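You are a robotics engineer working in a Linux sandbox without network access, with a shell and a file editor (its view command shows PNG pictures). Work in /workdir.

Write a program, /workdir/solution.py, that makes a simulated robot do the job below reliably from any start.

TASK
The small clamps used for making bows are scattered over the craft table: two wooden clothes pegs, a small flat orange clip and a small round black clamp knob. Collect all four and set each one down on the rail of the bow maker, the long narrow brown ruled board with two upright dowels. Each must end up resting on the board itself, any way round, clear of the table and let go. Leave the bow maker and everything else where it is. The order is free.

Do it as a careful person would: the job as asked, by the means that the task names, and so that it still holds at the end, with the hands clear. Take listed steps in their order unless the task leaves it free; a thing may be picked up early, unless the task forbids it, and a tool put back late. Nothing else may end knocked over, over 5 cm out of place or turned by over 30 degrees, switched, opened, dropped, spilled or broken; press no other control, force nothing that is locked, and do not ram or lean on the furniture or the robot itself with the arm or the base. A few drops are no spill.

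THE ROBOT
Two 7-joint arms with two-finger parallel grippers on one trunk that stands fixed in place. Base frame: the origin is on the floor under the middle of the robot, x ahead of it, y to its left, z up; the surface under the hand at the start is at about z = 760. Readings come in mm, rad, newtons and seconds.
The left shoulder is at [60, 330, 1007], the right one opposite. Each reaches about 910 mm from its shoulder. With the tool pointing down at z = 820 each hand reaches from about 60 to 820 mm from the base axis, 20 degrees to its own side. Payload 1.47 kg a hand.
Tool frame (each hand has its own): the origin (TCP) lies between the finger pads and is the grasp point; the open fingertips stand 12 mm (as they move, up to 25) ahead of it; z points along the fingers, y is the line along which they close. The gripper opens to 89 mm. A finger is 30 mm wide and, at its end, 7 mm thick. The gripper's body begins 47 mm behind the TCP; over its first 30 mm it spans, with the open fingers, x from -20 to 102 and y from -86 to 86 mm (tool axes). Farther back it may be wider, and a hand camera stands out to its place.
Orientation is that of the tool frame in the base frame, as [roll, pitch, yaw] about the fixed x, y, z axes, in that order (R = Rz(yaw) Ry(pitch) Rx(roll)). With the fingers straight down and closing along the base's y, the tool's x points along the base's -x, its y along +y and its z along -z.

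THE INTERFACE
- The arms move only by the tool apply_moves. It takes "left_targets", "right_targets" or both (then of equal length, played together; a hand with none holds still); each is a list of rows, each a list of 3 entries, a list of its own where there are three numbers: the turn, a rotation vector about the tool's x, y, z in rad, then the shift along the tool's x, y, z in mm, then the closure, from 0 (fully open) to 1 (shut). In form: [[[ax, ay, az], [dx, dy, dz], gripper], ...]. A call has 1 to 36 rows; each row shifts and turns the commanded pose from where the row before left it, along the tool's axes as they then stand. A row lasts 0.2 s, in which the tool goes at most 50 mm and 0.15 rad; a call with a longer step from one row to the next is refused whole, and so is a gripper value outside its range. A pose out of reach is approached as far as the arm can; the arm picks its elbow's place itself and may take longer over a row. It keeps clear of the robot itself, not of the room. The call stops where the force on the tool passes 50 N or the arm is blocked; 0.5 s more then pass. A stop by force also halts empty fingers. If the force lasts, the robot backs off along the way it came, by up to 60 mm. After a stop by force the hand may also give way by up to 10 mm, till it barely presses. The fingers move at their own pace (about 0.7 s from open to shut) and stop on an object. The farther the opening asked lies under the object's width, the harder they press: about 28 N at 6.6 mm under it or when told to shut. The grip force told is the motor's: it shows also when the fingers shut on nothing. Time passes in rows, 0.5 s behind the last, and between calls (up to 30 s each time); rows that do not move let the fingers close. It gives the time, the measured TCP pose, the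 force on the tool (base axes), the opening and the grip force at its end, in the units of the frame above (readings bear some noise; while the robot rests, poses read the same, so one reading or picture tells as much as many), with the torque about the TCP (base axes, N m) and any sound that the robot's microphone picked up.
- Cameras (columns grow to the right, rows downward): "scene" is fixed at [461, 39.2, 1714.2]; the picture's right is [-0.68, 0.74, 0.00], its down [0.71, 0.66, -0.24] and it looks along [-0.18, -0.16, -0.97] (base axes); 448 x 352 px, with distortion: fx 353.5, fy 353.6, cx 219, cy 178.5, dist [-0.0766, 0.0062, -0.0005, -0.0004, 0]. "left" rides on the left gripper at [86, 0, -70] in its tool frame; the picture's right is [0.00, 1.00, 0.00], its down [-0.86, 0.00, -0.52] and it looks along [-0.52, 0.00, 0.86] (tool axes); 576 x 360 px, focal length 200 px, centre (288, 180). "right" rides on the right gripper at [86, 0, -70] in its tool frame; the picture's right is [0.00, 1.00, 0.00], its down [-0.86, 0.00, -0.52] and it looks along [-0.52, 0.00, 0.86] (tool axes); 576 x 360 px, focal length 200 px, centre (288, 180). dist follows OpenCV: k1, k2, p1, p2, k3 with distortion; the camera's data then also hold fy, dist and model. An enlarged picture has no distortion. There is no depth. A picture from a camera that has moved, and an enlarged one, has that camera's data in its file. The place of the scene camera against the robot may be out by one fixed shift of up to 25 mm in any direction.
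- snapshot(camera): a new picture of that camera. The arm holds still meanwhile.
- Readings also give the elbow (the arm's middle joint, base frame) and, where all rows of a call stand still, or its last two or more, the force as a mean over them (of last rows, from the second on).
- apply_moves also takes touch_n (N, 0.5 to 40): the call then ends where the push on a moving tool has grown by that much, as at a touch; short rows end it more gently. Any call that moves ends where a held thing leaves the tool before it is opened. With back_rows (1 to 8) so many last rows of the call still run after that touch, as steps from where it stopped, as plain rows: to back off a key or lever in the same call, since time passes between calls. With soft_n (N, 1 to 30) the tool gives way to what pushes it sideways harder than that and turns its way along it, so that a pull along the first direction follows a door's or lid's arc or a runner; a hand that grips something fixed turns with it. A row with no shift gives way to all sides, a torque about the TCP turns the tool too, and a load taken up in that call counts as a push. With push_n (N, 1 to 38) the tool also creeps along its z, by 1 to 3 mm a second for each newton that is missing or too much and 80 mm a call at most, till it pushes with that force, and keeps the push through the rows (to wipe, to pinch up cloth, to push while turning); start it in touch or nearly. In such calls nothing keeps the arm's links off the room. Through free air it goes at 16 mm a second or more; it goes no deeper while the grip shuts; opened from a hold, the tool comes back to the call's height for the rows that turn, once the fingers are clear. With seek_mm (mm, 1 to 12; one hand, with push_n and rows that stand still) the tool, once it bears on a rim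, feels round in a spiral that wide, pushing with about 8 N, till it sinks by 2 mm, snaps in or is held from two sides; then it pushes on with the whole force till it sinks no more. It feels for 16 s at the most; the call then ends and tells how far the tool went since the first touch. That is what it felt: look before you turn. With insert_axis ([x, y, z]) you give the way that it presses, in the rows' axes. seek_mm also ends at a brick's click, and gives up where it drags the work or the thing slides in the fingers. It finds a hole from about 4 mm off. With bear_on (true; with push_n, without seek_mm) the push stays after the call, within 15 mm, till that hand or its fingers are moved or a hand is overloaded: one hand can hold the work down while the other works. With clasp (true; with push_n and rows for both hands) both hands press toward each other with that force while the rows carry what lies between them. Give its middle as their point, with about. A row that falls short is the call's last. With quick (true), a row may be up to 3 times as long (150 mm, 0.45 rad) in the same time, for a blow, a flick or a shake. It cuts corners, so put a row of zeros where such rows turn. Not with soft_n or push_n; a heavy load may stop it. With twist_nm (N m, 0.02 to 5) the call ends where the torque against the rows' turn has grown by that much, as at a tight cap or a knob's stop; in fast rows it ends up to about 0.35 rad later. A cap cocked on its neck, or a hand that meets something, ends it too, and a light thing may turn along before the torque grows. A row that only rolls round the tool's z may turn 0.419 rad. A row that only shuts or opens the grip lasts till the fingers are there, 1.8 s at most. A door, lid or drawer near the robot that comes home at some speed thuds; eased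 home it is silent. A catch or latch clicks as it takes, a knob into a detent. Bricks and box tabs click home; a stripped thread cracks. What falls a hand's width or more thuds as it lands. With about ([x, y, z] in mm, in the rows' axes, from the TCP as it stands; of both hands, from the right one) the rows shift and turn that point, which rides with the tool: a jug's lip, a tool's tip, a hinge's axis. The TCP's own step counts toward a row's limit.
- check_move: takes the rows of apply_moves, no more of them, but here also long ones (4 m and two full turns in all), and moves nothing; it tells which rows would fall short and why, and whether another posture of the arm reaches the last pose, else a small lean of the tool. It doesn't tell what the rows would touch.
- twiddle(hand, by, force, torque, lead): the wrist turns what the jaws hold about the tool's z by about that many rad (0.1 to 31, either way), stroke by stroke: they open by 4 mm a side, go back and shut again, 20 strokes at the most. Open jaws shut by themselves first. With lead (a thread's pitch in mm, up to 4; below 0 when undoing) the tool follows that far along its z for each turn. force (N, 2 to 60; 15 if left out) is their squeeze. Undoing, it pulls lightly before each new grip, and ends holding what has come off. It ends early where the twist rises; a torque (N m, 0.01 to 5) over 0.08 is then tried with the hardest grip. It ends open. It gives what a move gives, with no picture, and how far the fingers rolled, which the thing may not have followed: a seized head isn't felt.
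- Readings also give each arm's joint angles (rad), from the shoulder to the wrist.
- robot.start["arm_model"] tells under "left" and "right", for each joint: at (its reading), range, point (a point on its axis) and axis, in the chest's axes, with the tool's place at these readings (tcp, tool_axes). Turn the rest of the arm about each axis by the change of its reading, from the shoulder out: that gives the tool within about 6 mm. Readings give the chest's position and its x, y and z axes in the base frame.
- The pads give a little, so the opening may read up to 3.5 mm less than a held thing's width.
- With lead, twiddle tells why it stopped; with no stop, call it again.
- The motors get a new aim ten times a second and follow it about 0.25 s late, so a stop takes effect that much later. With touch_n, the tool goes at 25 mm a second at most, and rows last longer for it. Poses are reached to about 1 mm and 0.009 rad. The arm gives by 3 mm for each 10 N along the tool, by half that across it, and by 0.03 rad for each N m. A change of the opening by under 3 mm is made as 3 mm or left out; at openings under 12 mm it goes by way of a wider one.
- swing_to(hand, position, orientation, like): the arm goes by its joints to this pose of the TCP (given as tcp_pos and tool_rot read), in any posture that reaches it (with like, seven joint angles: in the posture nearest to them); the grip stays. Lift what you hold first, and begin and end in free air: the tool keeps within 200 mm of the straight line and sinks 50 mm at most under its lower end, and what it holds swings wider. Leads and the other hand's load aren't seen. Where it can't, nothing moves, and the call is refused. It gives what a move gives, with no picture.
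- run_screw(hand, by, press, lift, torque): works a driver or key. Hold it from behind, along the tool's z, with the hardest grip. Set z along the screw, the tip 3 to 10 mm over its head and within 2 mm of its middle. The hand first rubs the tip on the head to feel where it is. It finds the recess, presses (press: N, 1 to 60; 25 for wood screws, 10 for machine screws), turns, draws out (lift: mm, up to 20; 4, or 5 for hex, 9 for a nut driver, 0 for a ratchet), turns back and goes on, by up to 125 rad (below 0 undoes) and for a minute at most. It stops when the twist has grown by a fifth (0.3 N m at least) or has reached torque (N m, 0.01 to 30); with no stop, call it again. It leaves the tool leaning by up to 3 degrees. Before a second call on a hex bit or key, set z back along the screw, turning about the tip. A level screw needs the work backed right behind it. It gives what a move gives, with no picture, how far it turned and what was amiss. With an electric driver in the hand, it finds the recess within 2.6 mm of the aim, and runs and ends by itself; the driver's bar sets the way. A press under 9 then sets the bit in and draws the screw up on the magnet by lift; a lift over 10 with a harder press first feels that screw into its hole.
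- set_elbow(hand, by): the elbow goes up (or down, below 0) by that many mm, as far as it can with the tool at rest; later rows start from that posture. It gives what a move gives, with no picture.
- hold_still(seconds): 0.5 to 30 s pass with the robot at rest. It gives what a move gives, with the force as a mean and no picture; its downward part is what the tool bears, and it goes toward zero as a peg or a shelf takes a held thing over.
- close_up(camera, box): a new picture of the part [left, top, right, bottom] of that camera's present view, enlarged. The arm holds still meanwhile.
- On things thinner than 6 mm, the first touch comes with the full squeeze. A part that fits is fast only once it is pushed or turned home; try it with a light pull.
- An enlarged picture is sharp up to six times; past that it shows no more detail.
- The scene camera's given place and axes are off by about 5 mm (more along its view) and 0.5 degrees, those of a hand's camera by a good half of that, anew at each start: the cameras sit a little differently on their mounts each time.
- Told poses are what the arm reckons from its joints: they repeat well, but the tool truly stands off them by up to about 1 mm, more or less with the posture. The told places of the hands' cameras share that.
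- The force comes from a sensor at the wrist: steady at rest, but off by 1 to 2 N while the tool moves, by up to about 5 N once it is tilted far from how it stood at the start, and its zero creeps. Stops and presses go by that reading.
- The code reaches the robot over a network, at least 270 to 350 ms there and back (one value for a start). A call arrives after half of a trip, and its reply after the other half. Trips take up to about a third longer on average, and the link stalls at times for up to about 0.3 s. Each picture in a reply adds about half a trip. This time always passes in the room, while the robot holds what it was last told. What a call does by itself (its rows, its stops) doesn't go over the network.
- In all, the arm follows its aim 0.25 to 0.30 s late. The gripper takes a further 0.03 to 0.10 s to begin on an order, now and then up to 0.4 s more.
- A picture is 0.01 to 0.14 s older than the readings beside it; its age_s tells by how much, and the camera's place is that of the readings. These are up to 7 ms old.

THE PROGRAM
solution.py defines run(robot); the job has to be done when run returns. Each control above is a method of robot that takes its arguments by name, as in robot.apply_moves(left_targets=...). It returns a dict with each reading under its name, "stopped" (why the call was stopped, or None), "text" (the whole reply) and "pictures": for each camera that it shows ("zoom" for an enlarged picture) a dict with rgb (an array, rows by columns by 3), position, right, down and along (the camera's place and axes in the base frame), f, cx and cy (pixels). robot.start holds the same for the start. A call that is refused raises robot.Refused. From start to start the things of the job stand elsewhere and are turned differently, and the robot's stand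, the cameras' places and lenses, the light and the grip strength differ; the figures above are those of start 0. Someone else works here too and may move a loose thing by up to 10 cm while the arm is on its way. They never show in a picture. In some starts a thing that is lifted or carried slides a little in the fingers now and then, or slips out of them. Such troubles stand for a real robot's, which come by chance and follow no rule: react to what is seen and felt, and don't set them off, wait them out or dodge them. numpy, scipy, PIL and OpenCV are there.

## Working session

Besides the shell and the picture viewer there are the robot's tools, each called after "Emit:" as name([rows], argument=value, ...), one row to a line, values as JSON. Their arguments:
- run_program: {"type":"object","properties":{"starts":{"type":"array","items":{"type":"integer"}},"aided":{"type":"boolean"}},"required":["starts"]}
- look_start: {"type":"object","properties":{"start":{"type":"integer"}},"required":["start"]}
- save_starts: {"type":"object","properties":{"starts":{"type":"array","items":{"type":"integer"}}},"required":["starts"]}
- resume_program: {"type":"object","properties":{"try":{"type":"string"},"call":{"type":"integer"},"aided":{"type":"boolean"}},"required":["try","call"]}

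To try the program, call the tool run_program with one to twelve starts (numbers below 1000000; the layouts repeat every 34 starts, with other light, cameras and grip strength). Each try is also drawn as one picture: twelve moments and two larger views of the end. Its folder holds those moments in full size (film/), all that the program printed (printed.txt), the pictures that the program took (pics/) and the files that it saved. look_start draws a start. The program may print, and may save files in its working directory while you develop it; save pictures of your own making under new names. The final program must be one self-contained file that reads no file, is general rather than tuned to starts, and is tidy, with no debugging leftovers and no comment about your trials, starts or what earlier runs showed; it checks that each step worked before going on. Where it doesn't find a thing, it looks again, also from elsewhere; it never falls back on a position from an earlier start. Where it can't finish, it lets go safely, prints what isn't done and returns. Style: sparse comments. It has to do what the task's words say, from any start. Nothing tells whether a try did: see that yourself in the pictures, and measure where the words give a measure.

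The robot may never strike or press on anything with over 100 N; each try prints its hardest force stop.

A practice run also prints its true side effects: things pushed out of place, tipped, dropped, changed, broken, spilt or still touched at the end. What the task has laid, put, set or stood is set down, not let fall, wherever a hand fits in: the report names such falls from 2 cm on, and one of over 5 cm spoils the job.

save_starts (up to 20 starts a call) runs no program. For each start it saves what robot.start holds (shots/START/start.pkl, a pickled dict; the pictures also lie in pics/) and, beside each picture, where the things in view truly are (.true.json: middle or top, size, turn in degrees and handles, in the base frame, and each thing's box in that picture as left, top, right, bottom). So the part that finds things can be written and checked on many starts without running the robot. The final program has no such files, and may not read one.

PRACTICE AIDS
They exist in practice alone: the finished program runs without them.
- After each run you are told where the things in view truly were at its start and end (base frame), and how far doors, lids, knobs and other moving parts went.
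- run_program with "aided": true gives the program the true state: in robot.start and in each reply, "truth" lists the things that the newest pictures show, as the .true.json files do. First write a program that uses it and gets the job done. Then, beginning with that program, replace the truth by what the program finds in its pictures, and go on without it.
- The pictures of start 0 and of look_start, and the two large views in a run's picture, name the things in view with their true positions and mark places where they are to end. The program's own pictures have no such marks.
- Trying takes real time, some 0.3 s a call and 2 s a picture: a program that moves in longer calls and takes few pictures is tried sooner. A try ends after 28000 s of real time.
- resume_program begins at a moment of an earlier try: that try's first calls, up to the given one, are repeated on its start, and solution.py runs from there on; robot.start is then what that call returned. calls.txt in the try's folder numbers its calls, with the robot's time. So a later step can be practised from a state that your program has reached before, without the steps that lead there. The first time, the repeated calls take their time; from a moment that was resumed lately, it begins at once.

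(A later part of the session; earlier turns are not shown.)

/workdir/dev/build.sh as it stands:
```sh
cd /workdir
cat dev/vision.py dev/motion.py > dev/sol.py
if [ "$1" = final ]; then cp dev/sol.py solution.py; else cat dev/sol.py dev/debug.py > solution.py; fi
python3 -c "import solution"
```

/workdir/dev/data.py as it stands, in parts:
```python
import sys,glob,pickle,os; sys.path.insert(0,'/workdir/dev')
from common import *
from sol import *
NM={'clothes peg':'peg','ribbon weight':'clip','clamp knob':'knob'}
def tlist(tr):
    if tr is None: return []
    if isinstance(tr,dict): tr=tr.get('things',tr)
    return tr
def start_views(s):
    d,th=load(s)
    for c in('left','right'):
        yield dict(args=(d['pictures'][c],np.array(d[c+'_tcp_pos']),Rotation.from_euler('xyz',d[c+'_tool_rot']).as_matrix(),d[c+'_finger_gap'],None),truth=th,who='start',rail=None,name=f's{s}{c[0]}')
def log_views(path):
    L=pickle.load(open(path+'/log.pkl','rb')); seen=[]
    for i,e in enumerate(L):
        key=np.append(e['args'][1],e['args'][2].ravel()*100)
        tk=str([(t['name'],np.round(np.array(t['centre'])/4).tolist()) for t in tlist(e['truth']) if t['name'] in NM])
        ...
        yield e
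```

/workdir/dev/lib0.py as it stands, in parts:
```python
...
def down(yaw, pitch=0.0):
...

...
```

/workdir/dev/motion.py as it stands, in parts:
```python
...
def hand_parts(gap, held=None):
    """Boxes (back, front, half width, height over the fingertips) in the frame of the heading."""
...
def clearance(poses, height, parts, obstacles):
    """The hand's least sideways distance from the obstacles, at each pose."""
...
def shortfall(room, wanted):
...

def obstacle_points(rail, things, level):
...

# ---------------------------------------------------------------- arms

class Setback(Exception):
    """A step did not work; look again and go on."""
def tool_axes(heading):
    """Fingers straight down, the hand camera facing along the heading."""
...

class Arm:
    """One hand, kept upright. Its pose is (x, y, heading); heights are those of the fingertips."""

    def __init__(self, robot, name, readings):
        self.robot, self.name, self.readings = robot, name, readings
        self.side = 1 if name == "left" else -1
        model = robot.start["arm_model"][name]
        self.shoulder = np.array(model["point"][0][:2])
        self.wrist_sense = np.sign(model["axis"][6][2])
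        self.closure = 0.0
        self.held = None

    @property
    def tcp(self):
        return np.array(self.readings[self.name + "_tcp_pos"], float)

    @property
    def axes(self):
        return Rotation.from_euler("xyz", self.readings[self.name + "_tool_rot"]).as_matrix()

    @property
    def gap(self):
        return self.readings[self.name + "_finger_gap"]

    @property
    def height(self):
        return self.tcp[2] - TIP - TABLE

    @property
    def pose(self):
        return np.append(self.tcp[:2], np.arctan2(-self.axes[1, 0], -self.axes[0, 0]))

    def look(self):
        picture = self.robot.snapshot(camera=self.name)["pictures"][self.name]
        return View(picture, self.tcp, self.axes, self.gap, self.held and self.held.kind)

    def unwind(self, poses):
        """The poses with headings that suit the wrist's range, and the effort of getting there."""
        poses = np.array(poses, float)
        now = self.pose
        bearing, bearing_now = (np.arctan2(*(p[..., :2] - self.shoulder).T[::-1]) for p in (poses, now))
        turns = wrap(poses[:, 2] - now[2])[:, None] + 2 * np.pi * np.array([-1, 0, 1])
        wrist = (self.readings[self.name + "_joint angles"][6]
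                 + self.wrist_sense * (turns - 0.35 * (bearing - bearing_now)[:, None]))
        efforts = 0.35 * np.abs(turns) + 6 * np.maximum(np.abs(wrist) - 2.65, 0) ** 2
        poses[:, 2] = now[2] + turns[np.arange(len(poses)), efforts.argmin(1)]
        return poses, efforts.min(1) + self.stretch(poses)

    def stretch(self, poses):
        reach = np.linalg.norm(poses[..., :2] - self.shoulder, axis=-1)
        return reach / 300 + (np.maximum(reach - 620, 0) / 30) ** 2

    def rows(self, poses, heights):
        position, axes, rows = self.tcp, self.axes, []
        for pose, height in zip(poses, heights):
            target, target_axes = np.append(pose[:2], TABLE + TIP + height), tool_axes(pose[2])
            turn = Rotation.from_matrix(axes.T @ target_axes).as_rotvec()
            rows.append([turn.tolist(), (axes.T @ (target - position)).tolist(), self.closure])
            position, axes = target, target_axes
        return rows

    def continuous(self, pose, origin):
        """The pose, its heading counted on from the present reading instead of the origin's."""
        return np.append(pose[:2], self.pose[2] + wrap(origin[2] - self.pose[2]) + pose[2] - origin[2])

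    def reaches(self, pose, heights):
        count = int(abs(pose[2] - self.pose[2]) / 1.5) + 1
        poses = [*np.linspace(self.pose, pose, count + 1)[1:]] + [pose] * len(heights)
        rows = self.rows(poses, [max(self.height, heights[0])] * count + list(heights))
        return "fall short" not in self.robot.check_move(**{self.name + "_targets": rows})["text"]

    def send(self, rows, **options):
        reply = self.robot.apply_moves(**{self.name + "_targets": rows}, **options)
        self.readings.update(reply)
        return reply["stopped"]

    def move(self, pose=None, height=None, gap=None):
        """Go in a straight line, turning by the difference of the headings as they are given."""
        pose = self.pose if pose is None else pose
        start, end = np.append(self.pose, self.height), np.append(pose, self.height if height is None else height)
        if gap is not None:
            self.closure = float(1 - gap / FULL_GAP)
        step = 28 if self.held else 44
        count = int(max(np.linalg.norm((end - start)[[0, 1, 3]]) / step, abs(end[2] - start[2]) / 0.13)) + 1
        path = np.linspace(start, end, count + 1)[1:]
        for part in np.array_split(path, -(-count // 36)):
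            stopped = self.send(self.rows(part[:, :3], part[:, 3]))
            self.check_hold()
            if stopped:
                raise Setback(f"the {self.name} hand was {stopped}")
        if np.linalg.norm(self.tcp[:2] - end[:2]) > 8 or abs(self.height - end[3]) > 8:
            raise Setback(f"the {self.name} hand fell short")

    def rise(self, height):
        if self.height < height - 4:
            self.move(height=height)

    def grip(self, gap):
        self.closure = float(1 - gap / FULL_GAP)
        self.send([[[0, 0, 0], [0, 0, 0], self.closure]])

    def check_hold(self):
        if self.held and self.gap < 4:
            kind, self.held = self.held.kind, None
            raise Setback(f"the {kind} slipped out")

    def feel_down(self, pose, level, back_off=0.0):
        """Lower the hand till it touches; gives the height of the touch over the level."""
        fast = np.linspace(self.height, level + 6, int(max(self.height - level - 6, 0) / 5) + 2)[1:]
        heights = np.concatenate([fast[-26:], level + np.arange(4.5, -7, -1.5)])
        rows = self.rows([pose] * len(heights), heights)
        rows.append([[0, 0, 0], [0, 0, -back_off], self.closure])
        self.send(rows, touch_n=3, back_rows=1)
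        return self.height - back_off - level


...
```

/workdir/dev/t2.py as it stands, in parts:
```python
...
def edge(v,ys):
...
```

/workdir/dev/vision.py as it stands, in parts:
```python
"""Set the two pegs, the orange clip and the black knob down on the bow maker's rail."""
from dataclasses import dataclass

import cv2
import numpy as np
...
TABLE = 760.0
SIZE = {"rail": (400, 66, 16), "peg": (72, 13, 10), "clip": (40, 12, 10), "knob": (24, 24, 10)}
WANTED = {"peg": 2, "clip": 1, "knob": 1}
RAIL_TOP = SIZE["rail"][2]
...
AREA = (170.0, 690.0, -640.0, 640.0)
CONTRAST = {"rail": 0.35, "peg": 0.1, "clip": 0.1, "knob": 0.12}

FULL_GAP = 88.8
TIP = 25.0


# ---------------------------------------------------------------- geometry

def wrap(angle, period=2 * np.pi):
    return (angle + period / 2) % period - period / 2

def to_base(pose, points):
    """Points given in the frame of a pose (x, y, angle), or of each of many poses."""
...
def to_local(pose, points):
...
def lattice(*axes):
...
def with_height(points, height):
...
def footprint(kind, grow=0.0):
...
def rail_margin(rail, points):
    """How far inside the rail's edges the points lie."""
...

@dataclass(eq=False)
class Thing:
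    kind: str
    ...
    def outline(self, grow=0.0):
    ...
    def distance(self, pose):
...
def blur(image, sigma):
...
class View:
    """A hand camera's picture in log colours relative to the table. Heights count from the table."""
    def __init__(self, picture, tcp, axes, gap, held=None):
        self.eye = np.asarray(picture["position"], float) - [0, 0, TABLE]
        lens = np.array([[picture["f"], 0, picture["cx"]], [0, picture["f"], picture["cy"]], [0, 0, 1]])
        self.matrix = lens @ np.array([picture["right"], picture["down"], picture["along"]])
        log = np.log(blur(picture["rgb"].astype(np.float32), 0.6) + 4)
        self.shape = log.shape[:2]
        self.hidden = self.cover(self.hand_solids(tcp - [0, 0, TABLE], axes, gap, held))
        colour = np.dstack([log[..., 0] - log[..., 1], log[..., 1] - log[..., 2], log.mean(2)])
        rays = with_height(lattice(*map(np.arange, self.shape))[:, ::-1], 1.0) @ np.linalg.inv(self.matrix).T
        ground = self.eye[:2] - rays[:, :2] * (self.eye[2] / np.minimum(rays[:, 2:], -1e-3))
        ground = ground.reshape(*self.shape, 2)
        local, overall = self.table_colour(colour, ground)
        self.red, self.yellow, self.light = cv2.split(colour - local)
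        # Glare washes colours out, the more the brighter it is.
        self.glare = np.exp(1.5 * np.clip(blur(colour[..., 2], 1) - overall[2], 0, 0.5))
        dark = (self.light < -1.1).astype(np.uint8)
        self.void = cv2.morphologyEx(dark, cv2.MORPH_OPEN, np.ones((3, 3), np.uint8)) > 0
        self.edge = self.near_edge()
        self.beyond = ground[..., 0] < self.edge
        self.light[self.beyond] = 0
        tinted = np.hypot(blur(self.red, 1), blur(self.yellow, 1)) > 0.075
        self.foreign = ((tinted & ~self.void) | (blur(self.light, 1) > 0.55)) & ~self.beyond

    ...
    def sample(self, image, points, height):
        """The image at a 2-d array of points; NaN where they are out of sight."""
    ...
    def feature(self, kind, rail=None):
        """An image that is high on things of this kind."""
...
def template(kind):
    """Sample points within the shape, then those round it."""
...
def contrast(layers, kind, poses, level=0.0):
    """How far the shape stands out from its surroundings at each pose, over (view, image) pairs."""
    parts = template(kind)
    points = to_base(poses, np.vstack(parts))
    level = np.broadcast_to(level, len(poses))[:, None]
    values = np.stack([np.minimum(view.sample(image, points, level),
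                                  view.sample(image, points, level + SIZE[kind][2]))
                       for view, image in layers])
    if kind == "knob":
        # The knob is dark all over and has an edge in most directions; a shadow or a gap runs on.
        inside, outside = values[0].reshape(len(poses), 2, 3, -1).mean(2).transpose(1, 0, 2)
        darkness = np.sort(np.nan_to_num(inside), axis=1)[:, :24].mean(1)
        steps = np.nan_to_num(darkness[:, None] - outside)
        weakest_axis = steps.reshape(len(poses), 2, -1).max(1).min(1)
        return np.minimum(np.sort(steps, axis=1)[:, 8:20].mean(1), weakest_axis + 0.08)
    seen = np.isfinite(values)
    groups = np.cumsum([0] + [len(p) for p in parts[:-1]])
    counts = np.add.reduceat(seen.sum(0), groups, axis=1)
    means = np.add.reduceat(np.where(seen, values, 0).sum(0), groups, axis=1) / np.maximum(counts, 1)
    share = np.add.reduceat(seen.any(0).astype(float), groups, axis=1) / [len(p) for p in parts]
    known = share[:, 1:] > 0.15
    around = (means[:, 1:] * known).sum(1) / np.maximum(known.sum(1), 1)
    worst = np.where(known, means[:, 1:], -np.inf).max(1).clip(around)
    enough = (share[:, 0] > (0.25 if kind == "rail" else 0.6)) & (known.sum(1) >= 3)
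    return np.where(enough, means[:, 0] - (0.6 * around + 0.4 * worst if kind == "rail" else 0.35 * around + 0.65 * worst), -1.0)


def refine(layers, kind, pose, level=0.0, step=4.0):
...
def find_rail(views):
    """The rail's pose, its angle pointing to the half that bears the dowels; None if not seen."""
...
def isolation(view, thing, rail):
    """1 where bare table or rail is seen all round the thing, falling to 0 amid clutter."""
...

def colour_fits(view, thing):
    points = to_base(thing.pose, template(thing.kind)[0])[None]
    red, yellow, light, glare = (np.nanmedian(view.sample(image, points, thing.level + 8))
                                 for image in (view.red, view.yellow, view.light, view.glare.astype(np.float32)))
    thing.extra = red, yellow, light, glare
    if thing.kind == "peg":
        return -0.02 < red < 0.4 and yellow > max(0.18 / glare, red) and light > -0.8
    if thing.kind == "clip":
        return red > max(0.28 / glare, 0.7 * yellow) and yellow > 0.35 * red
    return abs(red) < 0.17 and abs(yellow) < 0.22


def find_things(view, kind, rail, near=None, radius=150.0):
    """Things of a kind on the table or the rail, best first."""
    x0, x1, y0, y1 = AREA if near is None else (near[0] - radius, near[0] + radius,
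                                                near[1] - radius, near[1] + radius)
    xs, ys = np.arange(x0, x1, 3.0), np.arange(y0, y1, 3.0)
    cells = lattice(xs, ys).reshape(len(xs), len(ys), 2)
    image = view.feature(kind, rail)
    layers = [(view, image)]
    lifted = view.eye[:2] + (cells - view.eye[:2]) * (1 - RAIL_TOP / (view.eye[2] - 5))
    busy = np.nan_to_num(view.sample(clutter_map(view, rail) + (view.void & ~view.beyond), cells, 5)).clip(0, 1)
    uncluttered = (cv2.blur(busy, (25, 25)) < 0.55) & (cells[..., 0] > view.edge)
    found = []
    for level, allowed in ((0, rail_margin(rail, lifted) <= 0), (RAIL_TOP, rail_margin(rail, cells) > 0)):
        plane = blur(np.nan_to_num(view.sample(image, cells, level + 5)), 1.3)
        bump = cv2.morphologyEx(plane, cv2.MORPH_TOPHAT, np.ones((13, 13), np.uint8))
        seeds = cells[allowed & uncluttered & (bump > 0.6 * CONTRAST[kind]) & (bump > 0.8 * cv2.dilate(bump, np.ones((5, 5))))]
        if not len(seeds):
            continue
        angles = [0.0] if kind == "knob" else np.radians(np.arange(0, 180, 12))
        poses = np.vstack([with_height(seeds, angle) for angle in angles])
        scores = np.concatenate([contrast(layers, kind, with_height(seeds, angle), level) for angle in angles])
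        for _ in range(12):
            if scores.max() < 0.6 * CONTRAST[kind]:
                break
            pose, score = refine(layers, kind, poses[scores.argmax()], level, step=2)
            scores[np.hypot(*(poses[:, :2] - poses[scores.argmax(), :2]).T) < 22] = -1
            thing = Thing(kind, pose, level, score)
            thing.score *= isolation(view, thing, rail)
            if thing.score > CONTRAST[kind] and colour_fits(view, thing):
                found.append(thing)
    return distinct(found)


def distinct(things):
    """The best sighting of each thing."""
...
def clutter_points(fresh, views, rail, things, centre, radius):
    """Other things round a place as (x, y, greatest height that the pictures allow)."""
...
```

```bash
cd /workdir && python3 - <<'E'
s=open('dev/vision.py').read()
# tidy the vision changes
s=s.replace('''from dataclasses import dataclass
''','''from contextlib import suppress
from dataclasses import dataclass
''')
s=s.replace('"peg": 0.1, "clip": 0.1, "knob": 0.12}','"peg": 0.12, "clip": 0.15, "knob": 0.14}')
s=s.replace('''    return np.where(enough, means[:, 0] - (0.6 * around + 0.4 * worst if kind == "rail" else 0.35 * around + 0.65 * worst), -1.0)''','''    strictness = 0.4 if kind == "rail" else 0.65
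    return np.where(enough, means[:, 0] - around - strictness * (worst - around), -1.0)''')
s=s.replace("self.glare = np.exp(1.5 * np.clip(blur(colour[..., 2], 1) - overall[2], 0, 0.5))","self.glare = np.exp(1.5 * np.clip(blur(colour[..., 2], 1) - overall[2], 0, 0.5), dtype=np.float32)")
a=s.index('def colour_fits('); b=s.index('def find_things(')
s=s[:a]+'''def colour_fit(view, thing):
    """1 where the colour is that of the kind, 0 where it is not."""
    points = to_base(thing.pose, template(thing.kind)[0])[None]
    red, yellow, light, glare = (np.nanmedian(view.sample(image, points, thing.level + 8))
                                 for image in (view.red, view.yellow, view.light, view.glare))
    if thing.kind == "peg":
        return float(-0.02 < red < 0.4 and yellow > max(0.18 / glare, red) and light > -0.8)
    if thing.kind == "clip":
        return float(red > max(0.28 / glare, 0.7 * yellow) and yellow > 0.35 * red)
    # Shadows keep the table's purple tinge, which the knob lacks.
    return np.clip((yellow - red) / 0.045, 0.4, 1) * (-0.055 < red < 0.12 and yellow < 0.22)


'''+s[b:]
s=s.replace('''            thing = Thing(kind, pose, level, score)
            thing.score *= isolation(view, thing, rail)
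            if thing.score > CONTRAST[kind] and colour_fits(view, thing):
                found.append(thing)
    return distinct(found)
''','''            if score > CONTRAST[kind]:
                thing = Thing(kind, pose, level)
                thing.score = score / CONTRAST[kind] * isolation(view, thing, rail) * colour_fit(view, thing)
                found.append(thing)
    return distinct([thing for thing in found if thing.score > 1])
''')
s=s.replace('''    """Things of a kind on the table or the rail, best first."""''','''    """Things of a kind on the table or the rail, best first; a score of 1 is barely enough."""''')
s=s.replace('''        seeds = cells[allowed & uncluttered & (bump > 0.6 * CONTRAST[kind]) & (bump > 0.8 * cv2.dilate(bump, np.ones((5, 5))))]
''','''        crests = bump > np.maximum(0.8 * CONTRAST[kind], 0.8 * cv2.dilate(bump, np.ones((5, 5))))
        seeds = cells[allowed & uncluttered & crests]
''')
open('dev/vision.py','w').write(s)

s=open('dev/motion.py').read()
a=s.index('class Arm:')
s=s[:a]+'''class Arm:
    """One hand, kept upright. Its pose is (x, y, heading); heights are those of the fingertips."""

    def __init__(self, robot, name, readings):
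        self.robot, self.name, self.readings = robot, name, readings
        model = robot.start["arm_model"][name]
        self.shoulder = np.array(model["point"][0][:2])
        self.wrist_sense = np.sign(model["axis"][6][2])
        self.home = np.array([HOME[0], np.copysign(HOME[1], self.shoulder[1]), 0.0])
        self.posture = list(readings[name + "_joint angles"])
        self.closure = 0.0
        self.held = None

    @property
    def tcp(self):
        return np.array(self.readings[self.name + "_tcp_pos"], float)

    @property
    def axes(self):
        return Rotation.from_euler("xyz", self.readings[self.name + "_tool_rot"]).as_matrix()

    @property
    def gap(self):
        return self.readings[self.name + "_finger_gap"]

    @property
    def height(self):
        return self.tcp[2] - TIP - TABLE

    @property
    def pose(self):
        return np.append(self.tcp[:2], np.arctan2(-self.axes[1, 0], -self.axes[0, 0]))

    def call(self, control, **arguments):
        try:
            reply = control(**arguments)
        except self.robot.Refused as refusal:
            raise Setback(f"the {self.name} arm refused: {refusal}") from None
        self.readings.update(reply)
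        return reply

    def look(self):
        picture = self.call(self.robot.snapshot, camera=self.name)["pictures"][self.name]
        return View(picture, self.tcp, self.axes, self.gap, self.held and self.held.kind)

    def unwind(self, poses):
        """The poses with headings that suit the wrist's range, and the effort of getting there."""
        poses = np.array(poses, float)
        now = self.pose
        bearing, bearing_now = (np.arctan2(*(p[..., :2] - self.shoulder).T[::-1]) for p in (poses, now))
        turns = wrap(poses[:, 2] - now[2])[:, None] + 2 * np.pi * np.array([-1, 0, 1])
        wrist = (self.readings[self.name + "_joint angles"][6]
                 + self.wrist_sense * (turns - 0.35 * (bearing - bearing_now)[:, None]))
        efforts = 0.35 * np.abs(turns) + 6 * np.maximum(np.abs(wrist) - 2.65, 0) ** 2
        poses[:, 2] = now[2] + turns[np.arange(len(poses)), efforts.argmin(1)]
        return poses, efforts.min(1) + self.stretch(poses)

    def stretch(self, poses):
        reach = np.linalg.norm(poses[..., :2] - self.shoulder, axis=-1)
        return reach / 300 + (np.maximum(reach - 620, 0) / 30) ** 2

    def rows(self, poses, heights):
        position, axes, rows = self.tcp, self.axes, []
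        for pose, height in zip(poses, heights):
            target, target_axes = np.append(pose[:2], TABLE + TIP + height), tool_axes(pose[2])
            turn = Rotation.from_matrix(axes.T @ target_axes).as_rotvec()
            rows.append([turn.tolist(), (axes.T @ (target - position)).tolist(), self.closure])
            position, axes = target, target_axes
        return rows

    def continuous(self, pose, origin):
        """The pose, its heading counted on from the present reading instead of the origin's."""
        return np.append(pose[:2], self.pose[2] + wrap(origin[2] - self.pose[2]) + pose[2] - origin[2])

    def reaches(self, pose, heights):
        count = int(abs(pose[2] - self.pose[2]) / 1.5) + 1
        poses = [*np.linspace(self.pose, pose, count + 1)[1:]] + [pose] * len(heights)
        rows = self.rows(poses, [*np.linspace(self.height, heights[0], count + 1)[1:], *heights])
        return "fall short" not in self.call(self.robot.check_move, **{self.name + "_targets": rows})["text"]

    def choose(self, poses, costs, heights):
        """The index, pose and cost of the cheapest of the poses that the arm can reach."""
        poses, efforts = self.unwind(poses)
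        costs = costs + efforts
        for _ in range(14):
            best = costs.argmin()
            if self.reaches(poses[best], heights):
                return best, poses[best], costs[best]
            costs[(np.abs(poses - poses[best]) < [40, 40, 0.3]).all(1)] += 1e3
        raise Setback(f"the {self.name} hand cannot reach there")

    def send(self, rows, **options):
        return self.call(self.robot.apply_moves, **{self.name + "_targets": rows}, **options)["stopped"]

    def move(self, pose=None, height=None, gap=None, **options):
        """Go in a straight line, turning by the difference of the headings as they are given."""
        pose = self.pose if pose is None else pose
        start, end = np.append(self.pose, self.height), np.append(pose, self.height if height is None else height)
        if gap is not None:
            self.closure = float(1 - gap / FULL_GAP)
        step = 10 if options else 28 if self.held else 44
        count = int(max(np.linalg.norm((end - start)[[0, 1, 3]]) / step, abs(end[2] - start[2]) / 0.13)) + 1
        path = np.linspace(start, end, count + 1)[1:]
        for part in np.array_split(path, -(-count // 36)):
            stopped = self.send(self.rows(part[:, :3], part[:, 3]), **options)
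            self.check_hold()
            if stopped:
                raise Setback(f"the {self.name} hand was {stopped}")
        if np.linalg.norm(self.tcp[:2] - end[:2]) > 8 or abs(self.height - end[3]) > 8:
            raise Setback(f"the {self.name} hand fell short")

    def rise(self, height):
        if self.height < height - 4:
            self.move(height=height)

    def go_home(self):
        """Stand high at the side, out of the other hand's way, with elbow and wrist unwound."""
        if np.abs(np.append(self.pose - self.home, self.height - HOME[2]) * [1, 1, 100, 1]).max() < 8:
            return
        self.rise(TRAVEL)
        with suppress(Setback):
            self.move(np.append(self.home[:2], self.pose[2]), HOME[2], FULL_GAP)
        self.rise(HOME[2] - 60)
        self.call(self.robot.swing_to, hand=self.name, position=[*self.home[:2].tolist(), TABLE + TIP + HOME[2]],
                  orientation=[np.pi, 0.0, np.pi], like=self.posture)

    def grip(self, gap):
        self.closure = float(max(1 - gap / FULL_GAP, 0))
        self.send([[[0, 0, 0], [0, 0, 0], self.closure]])

    def check_hold(self):
        if self.held and self.gap < 4:
            kind, self.held = self.held.kind, None
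            raise Setback(f"the {kind} slipped out")

    def feel_down(self, pose, level, back_off=0.0):
        """Lower the hand till it touches; gives the height of the touch over the level."""
        fast = np.linspace(self.height, level + 6, int(max(self.height - level - 6, 0) / 5) + 2)[1:]
        heights = np.concatenate([fast[-26:], level + np.arange(4.5, -7, -1.5)])
        rows = self.rows([pose] * len(heights), heights)
        rows.append([[0, 0, 0], [0, 0, -back_off], self.closure])
        self.send(rows, touch_n=3, back_rows=1)
        return self.height - back_off - level

    def release(self):
        self.grip(self.gap + 14)
        self.held = None
        self.move(height=self.height + 25)
        self.rise(TRAVEL)


# ---------------------------------------------------------------- the job

@dataclass
class Failure:
    thing: Thing
    arm: Arm
    heading: float


class Job:
    def __init__(self, robot):
        readings = dict(robot.start)
        self.arms = [Arm(robot, name, readings) for name in ("left", "right")]
        self.rail = None
        self.views = []
        self.placed, self.loose, self.failures = [], [], []
        self.searches = 0

    @property
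    def things(self):
        return self.placed + self.loose

    def others(self, thing):
        return [t for t in self.things if t is not thing]

    def missing(self):
        placed = [thing.kind for thing in self.placed]
        return [kind for kind, count in WANTED.items() for _ in range(count - placed.count(kind))]

    def failures_at(self, thing):
        return [f for f in self.failures if f.thing.kind == thing.kind and f.thing.distance(thing.pose) < 25]

    def promise(self, thing):
        return thing.score * 0.6 ** len(self.failures_at(thing))

    def make_room(self, arm):
        self.arms[arm is self.arms[0]].go_home()

    # Looking

    def look_over(self, x, y, height, heading):
        arm = self.arms[int(y < 0)]
        self.make_room(arm)
        arm.rise(TRAVEL)
        turns = np.radians(np.arange(-90, 91, 15))
        _, pose, _ = arm.choose(lattice([x], [y], heading + turns), 4 * turns ** 2, [height])
        arm.move(pose, height, FULL_GAP)
        return arm.look()

    def more_views(self):
        """Pictures from further places, facing the other way at each new search."""
        self.searches += 1
        for lookout in LOOKOUTS:
            with suppress(Setback):
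                self.views.append(self.look_over(*lookout, 0 if self.searches % 2 else np.pi))
                yield self.views[-1]

    def set_rail(self, pose):
        """Take the rail's new pose; what lies on it has gone along with it."""
        if self.rail is not None:
            unflipped = np.append(pose[:2], self.rail[2] + wrap(pose[2] - self.rail[2], np.pi))
            for thing in self.placed:
                centre = to_base(unflipped, to_local(self.rail, thing.pose[None]))[0]
                thing.pose = np.append(centre, thing.pose[2] + unflipped[2] - self.rail[2])
        self.rail = pose

    def survey(self):
        for arm in sorted(self.arms, key=lambda arm: arm.tcp[1] / arm.home[1]):
            arm.go_home()
        self.views, self.loose = [arm.look() for arm in self.arms], []
        further = self.more_views()
        while (rail := find_rail(self.views)) is None:
            if next(further, None) is None:
                raise Setback("the bow maker is not to be seen")
        self.set_rail(rail)

    def track_rail(self, view):
        """The rail's pose in a fresh view, found anew if it has been moved; None if out of sight."""
        layers = [(view, view.feature("rail"))]
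        if contrast(layers, "rail", self.rail[None])[0] <= -1:
            return None
        pose, score = refine(layers, "rail", self.rail, step=2)
        if score > CONTRAST["rail"] and np.hypot(*(pose - self.rail)[:2]) < 14:
            return pose
        views = [view] + [arm.look() for arm in self.arms if arm.height > TRAVEL + 50]
        pose = find_rail(views)
        if pose is None:
            raise Setback("the bow maker is not where it was")
        self.set_rail(pose)
        self.views = views
        return pose

    def search(self):
        """The surest thing that is still to be placed, sought further for as long as none is sure."""
        missing, found = self.missing(), []
        views, further = list(self.views), self.more_views()
        while views:
            found += [thing for view in views for kind in set(missing) for thing in find_things(view, kind, self.rail)
                      if not any(p.kind == kind and p.distance(thing.pose) < 25 for p in self.placed)]
            ranked = sorted(distinct(found), key=self.promise, reverse=True)
            self.loose = [thing for i, thing in enumerate(ranked)
                          if [t.kind for t in ranked[:i]].count(thing.kind) < missing.count(thing.kind)]
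            if self.loose and self.promise(self.loose[0]) > SURE:
                break
            views = list(islice(further, 1))
        if not self.loose:
            raise Setback(f"no {missing[0]} is to be seen")
        return self.loose[0]

    def sight(self, view, thing, radius):
        """Bring the thing's pose up to date; gives how far it was off, None if it is not there."""
        found = [t for t in find_things(view, thing.kind, self.rail, thing.pose, radius)
                 if not any(o.kind == t.kind and t.distance(o.pose) < 18 for o in self.others(thing))]
        if not found:
            return None
        best = max(found, key=lambda t: t.score * (1 - t.distance(thing.pose) / 400))
        turned = 0 if thing.kind == "knob" else abs(wrap(best.pose[2] - thing.pose[2], np.pi))
        offset = best.distance(thing.pose) + 30 * turned
        thing.pose, thing.level, thing.score = best.pose, best.level, best.score
        return offset

    def seen_on_rail(self, view, thing):
        return (self.sight(view, thing, 70) is not None and rail_margin(self.rail, thing.pose[None])[0] > 8
                and rail_margin(self.rail, thing.outline()).min() > -9)

    def confirm(self, thing):
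        return any(self.seen_on_rail(self.look_over(*thing.pose[:2], TRAVEL, heading), thing)
                   for heading in (0, np.pi))

    def inspect(self):
        """Strike off the list whatever no longer lies where it was set down."""
        for thing in list(self.placed):
            sightings = (t for view in self.views for t in find_things(view, thing.kind, self.rail, thing.pose, 60))
            if not any(t.level and t.distance(thing.pose) < 14 for t in sightings) and not self.confirm(thing):
                self.placed.remove(thing)

    # Picking up

    def best_arm(self, thing):
        poses, costs = self.slots(thing, Thing(thing.kind, np.zeros(3)))
        failed = [failure.arm for failure in self.failures_at(thing)]
        return min(self.arms, key=lambda arm: (costs + arm.stretch(poses)).min() + 2 * arm.stretch(thing.pose)
                   + failed.count(arm) ** 2)

    def plan_grasp(self, arm, thing, fresh):
        """The hand's pose and opening for taking the thing, and their cost."""
        length, width, _ = SIZE[thing.kind]
        if thing.kind == "knob":
            options = lattice([0], np.radians(np.arange(0, 360, 10)), [18, 12])
            costs = 0.8 * (1 - np.cos(options[:, 1]))
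        else:
            turns = np.radians([half + skew for half in (0, 180) for skew in (0, -10, 10, -20, 20, -30, 30)])
            options = lattice(np.linspace(-0.26, 0.26, 7) * length, turns, [17, 11])
            skew = np.abs(wrap(options[:, 1], np.pi))
            costs = (options[:, 0] / (0.17 * length)) ** 2 + 5 * skew + 8 * skew ** 2
            options[:, 2] += 22 * np.sin(skew)
        gaps = width + options[:, 2]
        costs += np.tile([0, 1.5], len(costs) // 2)
        poses = with_height(to_base(thing.pose, options[:, :2] * [1, 0]), thing.pose[2] + options[:, 1])
        for failure in self.failures_at(thing)[-2:]:
            costs += 3.5 * np.maximum(np.cos(poses[:, 2] - failure.heading), 0)
        known = obstacle_points(self.rail, self.others(thing), thing.level + RAIL_TOP * self.is_propped(thing))
        clutter = clutter_points(fresh, self.views, self.rail, self.things, thing.pose, 140)
        for gap in np.unique(gaps):
            rows = gaps == gap
            costs[rows] += shortfall(clearance(poses[rows], thing.level, hand_parts(gap), known), 13)
            costs[rows] += 0.5 * shortfall(clearance(poses[rows], thing.level, hand_parts(gap), clutter), 13)
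        best, pose, cost = arm.choose(poses, costs, [TRAVEL, thing.level])
        return pose, gaps[best], cost

    def is_propped(self, thing):
        """Whether it lies with one end up on the rail's edge."""
        return not thing.level and rail_margin(self.rail, thing.outline()).max() > 10

    def line_up(self, arm, thing):
        """Hover low over the thing, having seen from there that it lies as planned for."""
        fresh = self.views
        for _ in range(5):
            arm.rise(TRAVEL)
            pose, gap, _ = self.plan_grasp(arm, thing, fresh)
            arm.move(pose, TRAVEL, gap)
            fresh = [arm.look()]
            self.track_rail(fresh[0])
            if self.sight(fresh[0], thing, 160) is None:
                raise Setback(f"the {thing.kind} is not where it seemed to be")
            pose, gap, cost = self.plan_grasp(arm, thing, fresh)
            if np.hypot(*(pose - arm.pose)[:2]) > 40:
                continue
            if cost > CRAMPED:
                raise Setback(f"there is no room for the hand at the {thing.kind}")
            arm.move(pose, TRAVEL, gap)
            arm.move(height=thing.level + HOVER, touch_n=5)
            planned_for, score = thing.pose, thing.score
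            offset = self.sight(arm.look(), thing, 130)
            if offset is None or not thing.level and max(score, thing.score) < SURE:
                raise Setback(f"the {thing.kind} does not look right from close by")
            if offset < 14:
                turn = 0 if thing.kind == "knob" else wrap(thing.pose[2] - planned_for[2], np.pi)
                return pose + np.append(thing.pose[:2] - planned_for[:2], turn)
        raise Setback(f"could not line up with the {thing.kind}")

    def pick(self, arm, thing):
        pose = self.line_up(arm, thing)
        pose[2] = arm.pose[2] + wrap(pose[2] - arm.pose[2])
        arm.move(pose, thing.level + 28)
        if arm.feel_down(pose, thing.level, back_off=1.2) > 4 + RAIL_TOP * self.is_propped(thing):
            raise Setback(f"the fingers met something over the {thing.kind}")
        opening = arm.gap
        arm.grip(0)
        if not 5 < arm.gap < opening - 3:
            arm.grip(opening)
            raise Setback(f"missed the {thing.kind}")
        arm.held = Thing(thing.kind, np.array([to_local(pose, thing.pose[None])[0, 0], 0.0, 0.0]))

    # Setting down

    def slots(self, thing, held):
        """Hand poses for setting the held thing down on the rail, with their costs."""
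        along = np.arange(-186.0, 187, 6)
        options = lattice(along[np.abs(along) > 25], [-14, -7, 0, 7, 14], np.radians(np.arange(0, 360, 10)))
        centres = with_height(to_base(self.rail, options[:, :2]), self.rail[2] + options[:, 2])
        margins = rail_margin(self.rail, to_base(centres, footprint(held.kind)).reshape(-1, 2))
        margins = margins.reshape(len(centres), -1).min(1)
        options, centres, margins = (a[margins > 3] for a in (options, centres, margins))
        poses = with_height(to_base(centres, [-held.pose[:2]])[:, 0], centres[:, 2])
        parts = hand_parts(SIZE[held.kind][1] + 14, held)
        known = obstacle_points(self.rail, self.others(thing), RAIL_TOP)
        clutter = clutter_points(self.views, [], self.rail, self.things, self.rail, 300)
        clutter = clutter[(clutter[:, 2] > 50) & (rail_margin(self.rail, clutter) > -100)]
        costs = (np.abs(np.abs(options[:, 0]) - SLOT[held.kind]) / 15 + np.abs(options[:, 1]) / 7
                 + shortfall(margins, 15) + 0.8 * (1 - np.cos(poses[:, 2]))
                 + shortfall(clearance(poses, RAIL_TOP, parts, known), 18)
                 + 0.5 * shortfall(clearance(poses, RAIL_TOP, parts, clutter), 13))
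        return poses, costs + np.linalg.norm(poses[:, :2] - thing.pose[:2], axis=1) / 250

    def carry(self, arm, thing, goal):
        """Keep as low as the way allows, going round tall things rather than over them."""
        start = arm.pose
        obstacles = np.vstack([obstacle_points(self.rail, self.others(thing), RAIL_TOP),
                               clutter_points(self.views, [], self.rail, self.things, (start + goal) / 2, 420)])
        parts = hand_parts(arm.gap, arm.held)
        normal = np.array([-np.sin(self.rail[2]), np.cos(self.rail[2]), 0])
        normal *= -np.sign(normal[0])

        def in_front(pose, distance):
            return pose + normal * max(0, distance - (pose - self.rail) @ normal)

        def is_clear(route, height):
            path = np.vstack([np.linspace(a, b, 50) for a, b in zip([start] + route, route)])
            room = clearance(path, height - 8, parts, obstacles)
            return room.min() >= min(15, room[0] - 2, room[-1] - 2)

        routes = [[goal]] + [[in_front(goal, d), goal] for d in (60, 110)]
        routes += [[in_front(start, d), in_front(goal, d), goal] for d in (110, 150)]
        height, route = next(((h, r) for h in (CARRY, 75, 110) for r in routes if is_clear(r, h)), (TRAVEL, [goal]))
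        arm.rise(height)
        for origin, pose in zip([start] + route, route):
            arm.move(arm.continuous(pose, origin))
        if arm.height > CARRY + 10:
            arm.move(height=CARRY, touch_n=5)

    def place(self, arm, thing):
        arm.move(height=CARRY)
        for _ in range(4):
            _, pose, _ = arm.choose(*self.slots(thing, arm.held), [CARRY, RAIL_TOP])
            self.carry(arm, thing, pose)
            planned_for = self.rail
            seen = self.track_rail(arm.look())
            if self.rail is planned_for:
                break
        else:
            raise Setback("the bow maker keeps moving")
        if seen is not None:
            pose[:2] = to_base(seen, to_local(self.rail, pose[None]))[0]
            arm.move(np.append(pose[:2], arm.pose[2]))
        touch = arm.feel_down(pose, RAIL_TOP)
        arm.check_hold()
        if not -4 < touch < 14:
            raise Setback(f"the {thing.kind} did not come to rest on the rail")
        thing.pose, thing.level = np.append(to_base(pose, [arm.held.pose[:2]])[0], pose[2]), RAIL_TOP
        arm.release()
        if not (self.seen_on_rail(arm.look(), thing) or self.confirm(thing)):
            raise Setback(f"the {thing.kind} is not seen on the rail")
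        self.placed.append(thing)

    def put_back(self, arm, thing, origin):
        """Set a held thing down where it was taken from, or else where the hand has got to."""
        with suppress(Setback):
            arm.rise(CARRY)
            self.carry(arm, thing, arm.unwind([origin])[0][0])
        if arm.held:
            arm.feel_down(arm.pose, 0)
            arm.release()

    def transfer(self, thing):
        arm = self.best_arm(thing)
        self.make_room(arm)
        origin = None
        try:
            self.pick(arm, thing)
            origin = arm.pose
            self.place(arm, thing)
        except Setback:
            self.failures.append(Failure(thing, arm, arm.pose[2]))
            if arm.held:
                self.put_back(arm, thing, origin)
            raise

    def work(self):
        for _ in range(ROUNDS):
            try:
                self.survey()
                if not self.missing():
                    self.inspect()
                if not self.missing():
                    break
                self.transfer(self.search())
            except Setback as trouble:
                print("Looking again:", trouble)
        for arm in self.arms:
            with suppress(Setback):
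                arm.go_home()


def run(robot):
    job = Job(robot)
    job.work()
    missing = job.missing()
    print("Not on the rail: " + ", ".join(missing) if missing else "All four clamps lie on the rail.")
'''
a=s.index('@dataclass\nclass Plan'); b=s.index('# ---------------------------------------------------------------- arms')
s=s[:a]+s[b:]
open('dev/motion.py','w').write(s)

s=open('dev/vision.py').read()
s=s.replace("from dataclasses import dataclass\n","from dataclasses import dataclass\nfrom itertools import islice\n")
s=s.replace('''TIP = 25.0
''','''TIP = 25.0
TRAVEL, HOVER, CARRY = 155.0, 45.0, 47.0
HOME = (330.0, 350.0, 320.0)
LOOKOUTS = [(330, 380, 200), (500, 330, 200), (500, 10, 200), (330, 10, 200), (330, -380, 200), (500, -330, 200)]
SLOT = {"peg": 110.0, "clip": 174.0, "knob": 174.0}
SURE, CRAMPED, ROUNDS = 1.5, 22.0, 24
''')
open('dev/vision.py','w').write(s)
E
cat > dev/debug.py <<'E'


import pickle as _pk, traceback as _tb, builtins as _b
_f_ = None
def print(*a, **k):
    _b.print(*a, file=_f_, flush=True)
    if not (str(a[0]).startswith(' ') or a[0] == 'SURVEY'): _b.print(' '.join(map(str, a))[:110])
_run = run
class _Spy:
    def __init__(s, r):
        s._r = r; s.start = r.start; s.Refused = r.Refused; s.log = []; s.n = 0; s.truth = None; s.t = 0
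    def __getattr__(s, k):
        f = getattr(s._r, k)
        def g(**a):
            r = f(**a); s.n += 1
            if 'truth' in r: s.truth = r['truth']
            if k in ('apply_moves', 'swing_to'):
                h = a.get('hand') or ('left' if 'left_targets' in a else 'right'); s.t = r['clock']
                print(f"  #{s.n} {s.t} {h[0]} n={len(a.get(h+'_targets', []))} {np.round(r[h+'_tcp_pos'], 1).tolist()} yaw={np.degrees(wrap(r[h+'_tool_rot'][2]-np.pi)):.0f} q7={r[h+'_joint angles'][6]} gap={r[h+'_finger_gap']} F={np.linalg.norm(r[h+'_wrist_force']):.0f} el={np.round(r[h+'_elbow']).astype(int).tolist()}", (r['stopped'] or '')[:90], r.get('sound', ''))
            if k == 'check_move' and 'fall short' in r['text']: print('  check:', r['text'][:170])
            return r
        return g
_spy = None
def _lk(self):
    import sys
    p = self.call(self.robot.snapshot, camera=self.name)['pictures'][self.name]
    a = (p, self.tcp, self.axes, self.gap, self.held and self.held.kind)
    who = sys._getframe(1).f_code.co_name
    _spy.log.append(dict(args=a, truth=_spy.truth, who=who, n=_spy.n, rail=_job[0].rail, t=_spy.t))
    print(f'  #{_spy.n} look {len(_spy.log)-1} {who}')
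    return View(*a)
Arm.look = _lk
_job = []
def _f(t): return f"{t.kind}{np.round(t.pose[:2]).astype(int).tolist()}/{np.degrees(t.pose[2]):.0f} L{t.level:.0f} s{t.score:.1f}"
def _wrap(cls, name, after):
    f = getattr(cls, name)
    def g(self, *a, **k):
        if cls is Job: _job[:] = [self]
        r = f(self, *a, **k); after(self, a, r); return r
    setattr(cls, name, g)
_wrap(Job, 'survey', lambda s, a, r: print('SURVEY', np.round(s.rail, 2)))
_wrap(Job, 'search', lambda s, a, r: print(' search', len(s.views), [_f(t) for t in s.loose]))
_wrap(Job, 'sight', lambda s, a, r: print(' sight', _f(a[1]), r and round(r, 1)))
_wrap(Job, 'track_rail', lambda s, a, r: print(' rail', None if r is None else np.round(r - s.rail, 3)))
_wrap(Arm, 'choose', lambda s, a, r: print(' plan', s.name, np.round(r[1][:2]), round(np.degrees(r[1][2])), 'cost', round(r[2], 1), 'uv', _job[0].rail is not None and np.round(to_local(_job[0].rail, r[1][None])[0])))
def run(robot):
    global _spy, _f_
    _f_ = open('trace.txt', 'w')
    _spy = _Spy(robot)
    try: _run(_spy)
    finally:
        _pk.dump(_spy.log, open('log.pkl', 'wb'))
        _f_.close()
E
sh dev/build.sh; export OMP_NUM_THREADS=1 OPENBLAS_NUM_THREADS=1; time python3 dev/cands.py starts 005 006 2>&1 | tail -4
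```

```text
peg true 321 [1.19 1.35 1.66 2.51 4.62] missed 5 false 25 [2.46 2.41 2.2  1.79 1.61 1.6  1.47 1.42]
clip true 169 [1.47 1.87 2.47 3.7  6.09] missed 2 false 1 [1.29]
knob true 144 [1.03 1.28 1.77 2.9  4.61] missed 3 false 12 [1.8  1.57 1.33 1.26 1.2  1.2  1.15 1.14]
real	1m11.387s
user	2m17.559s
sys	0m1.242s
```

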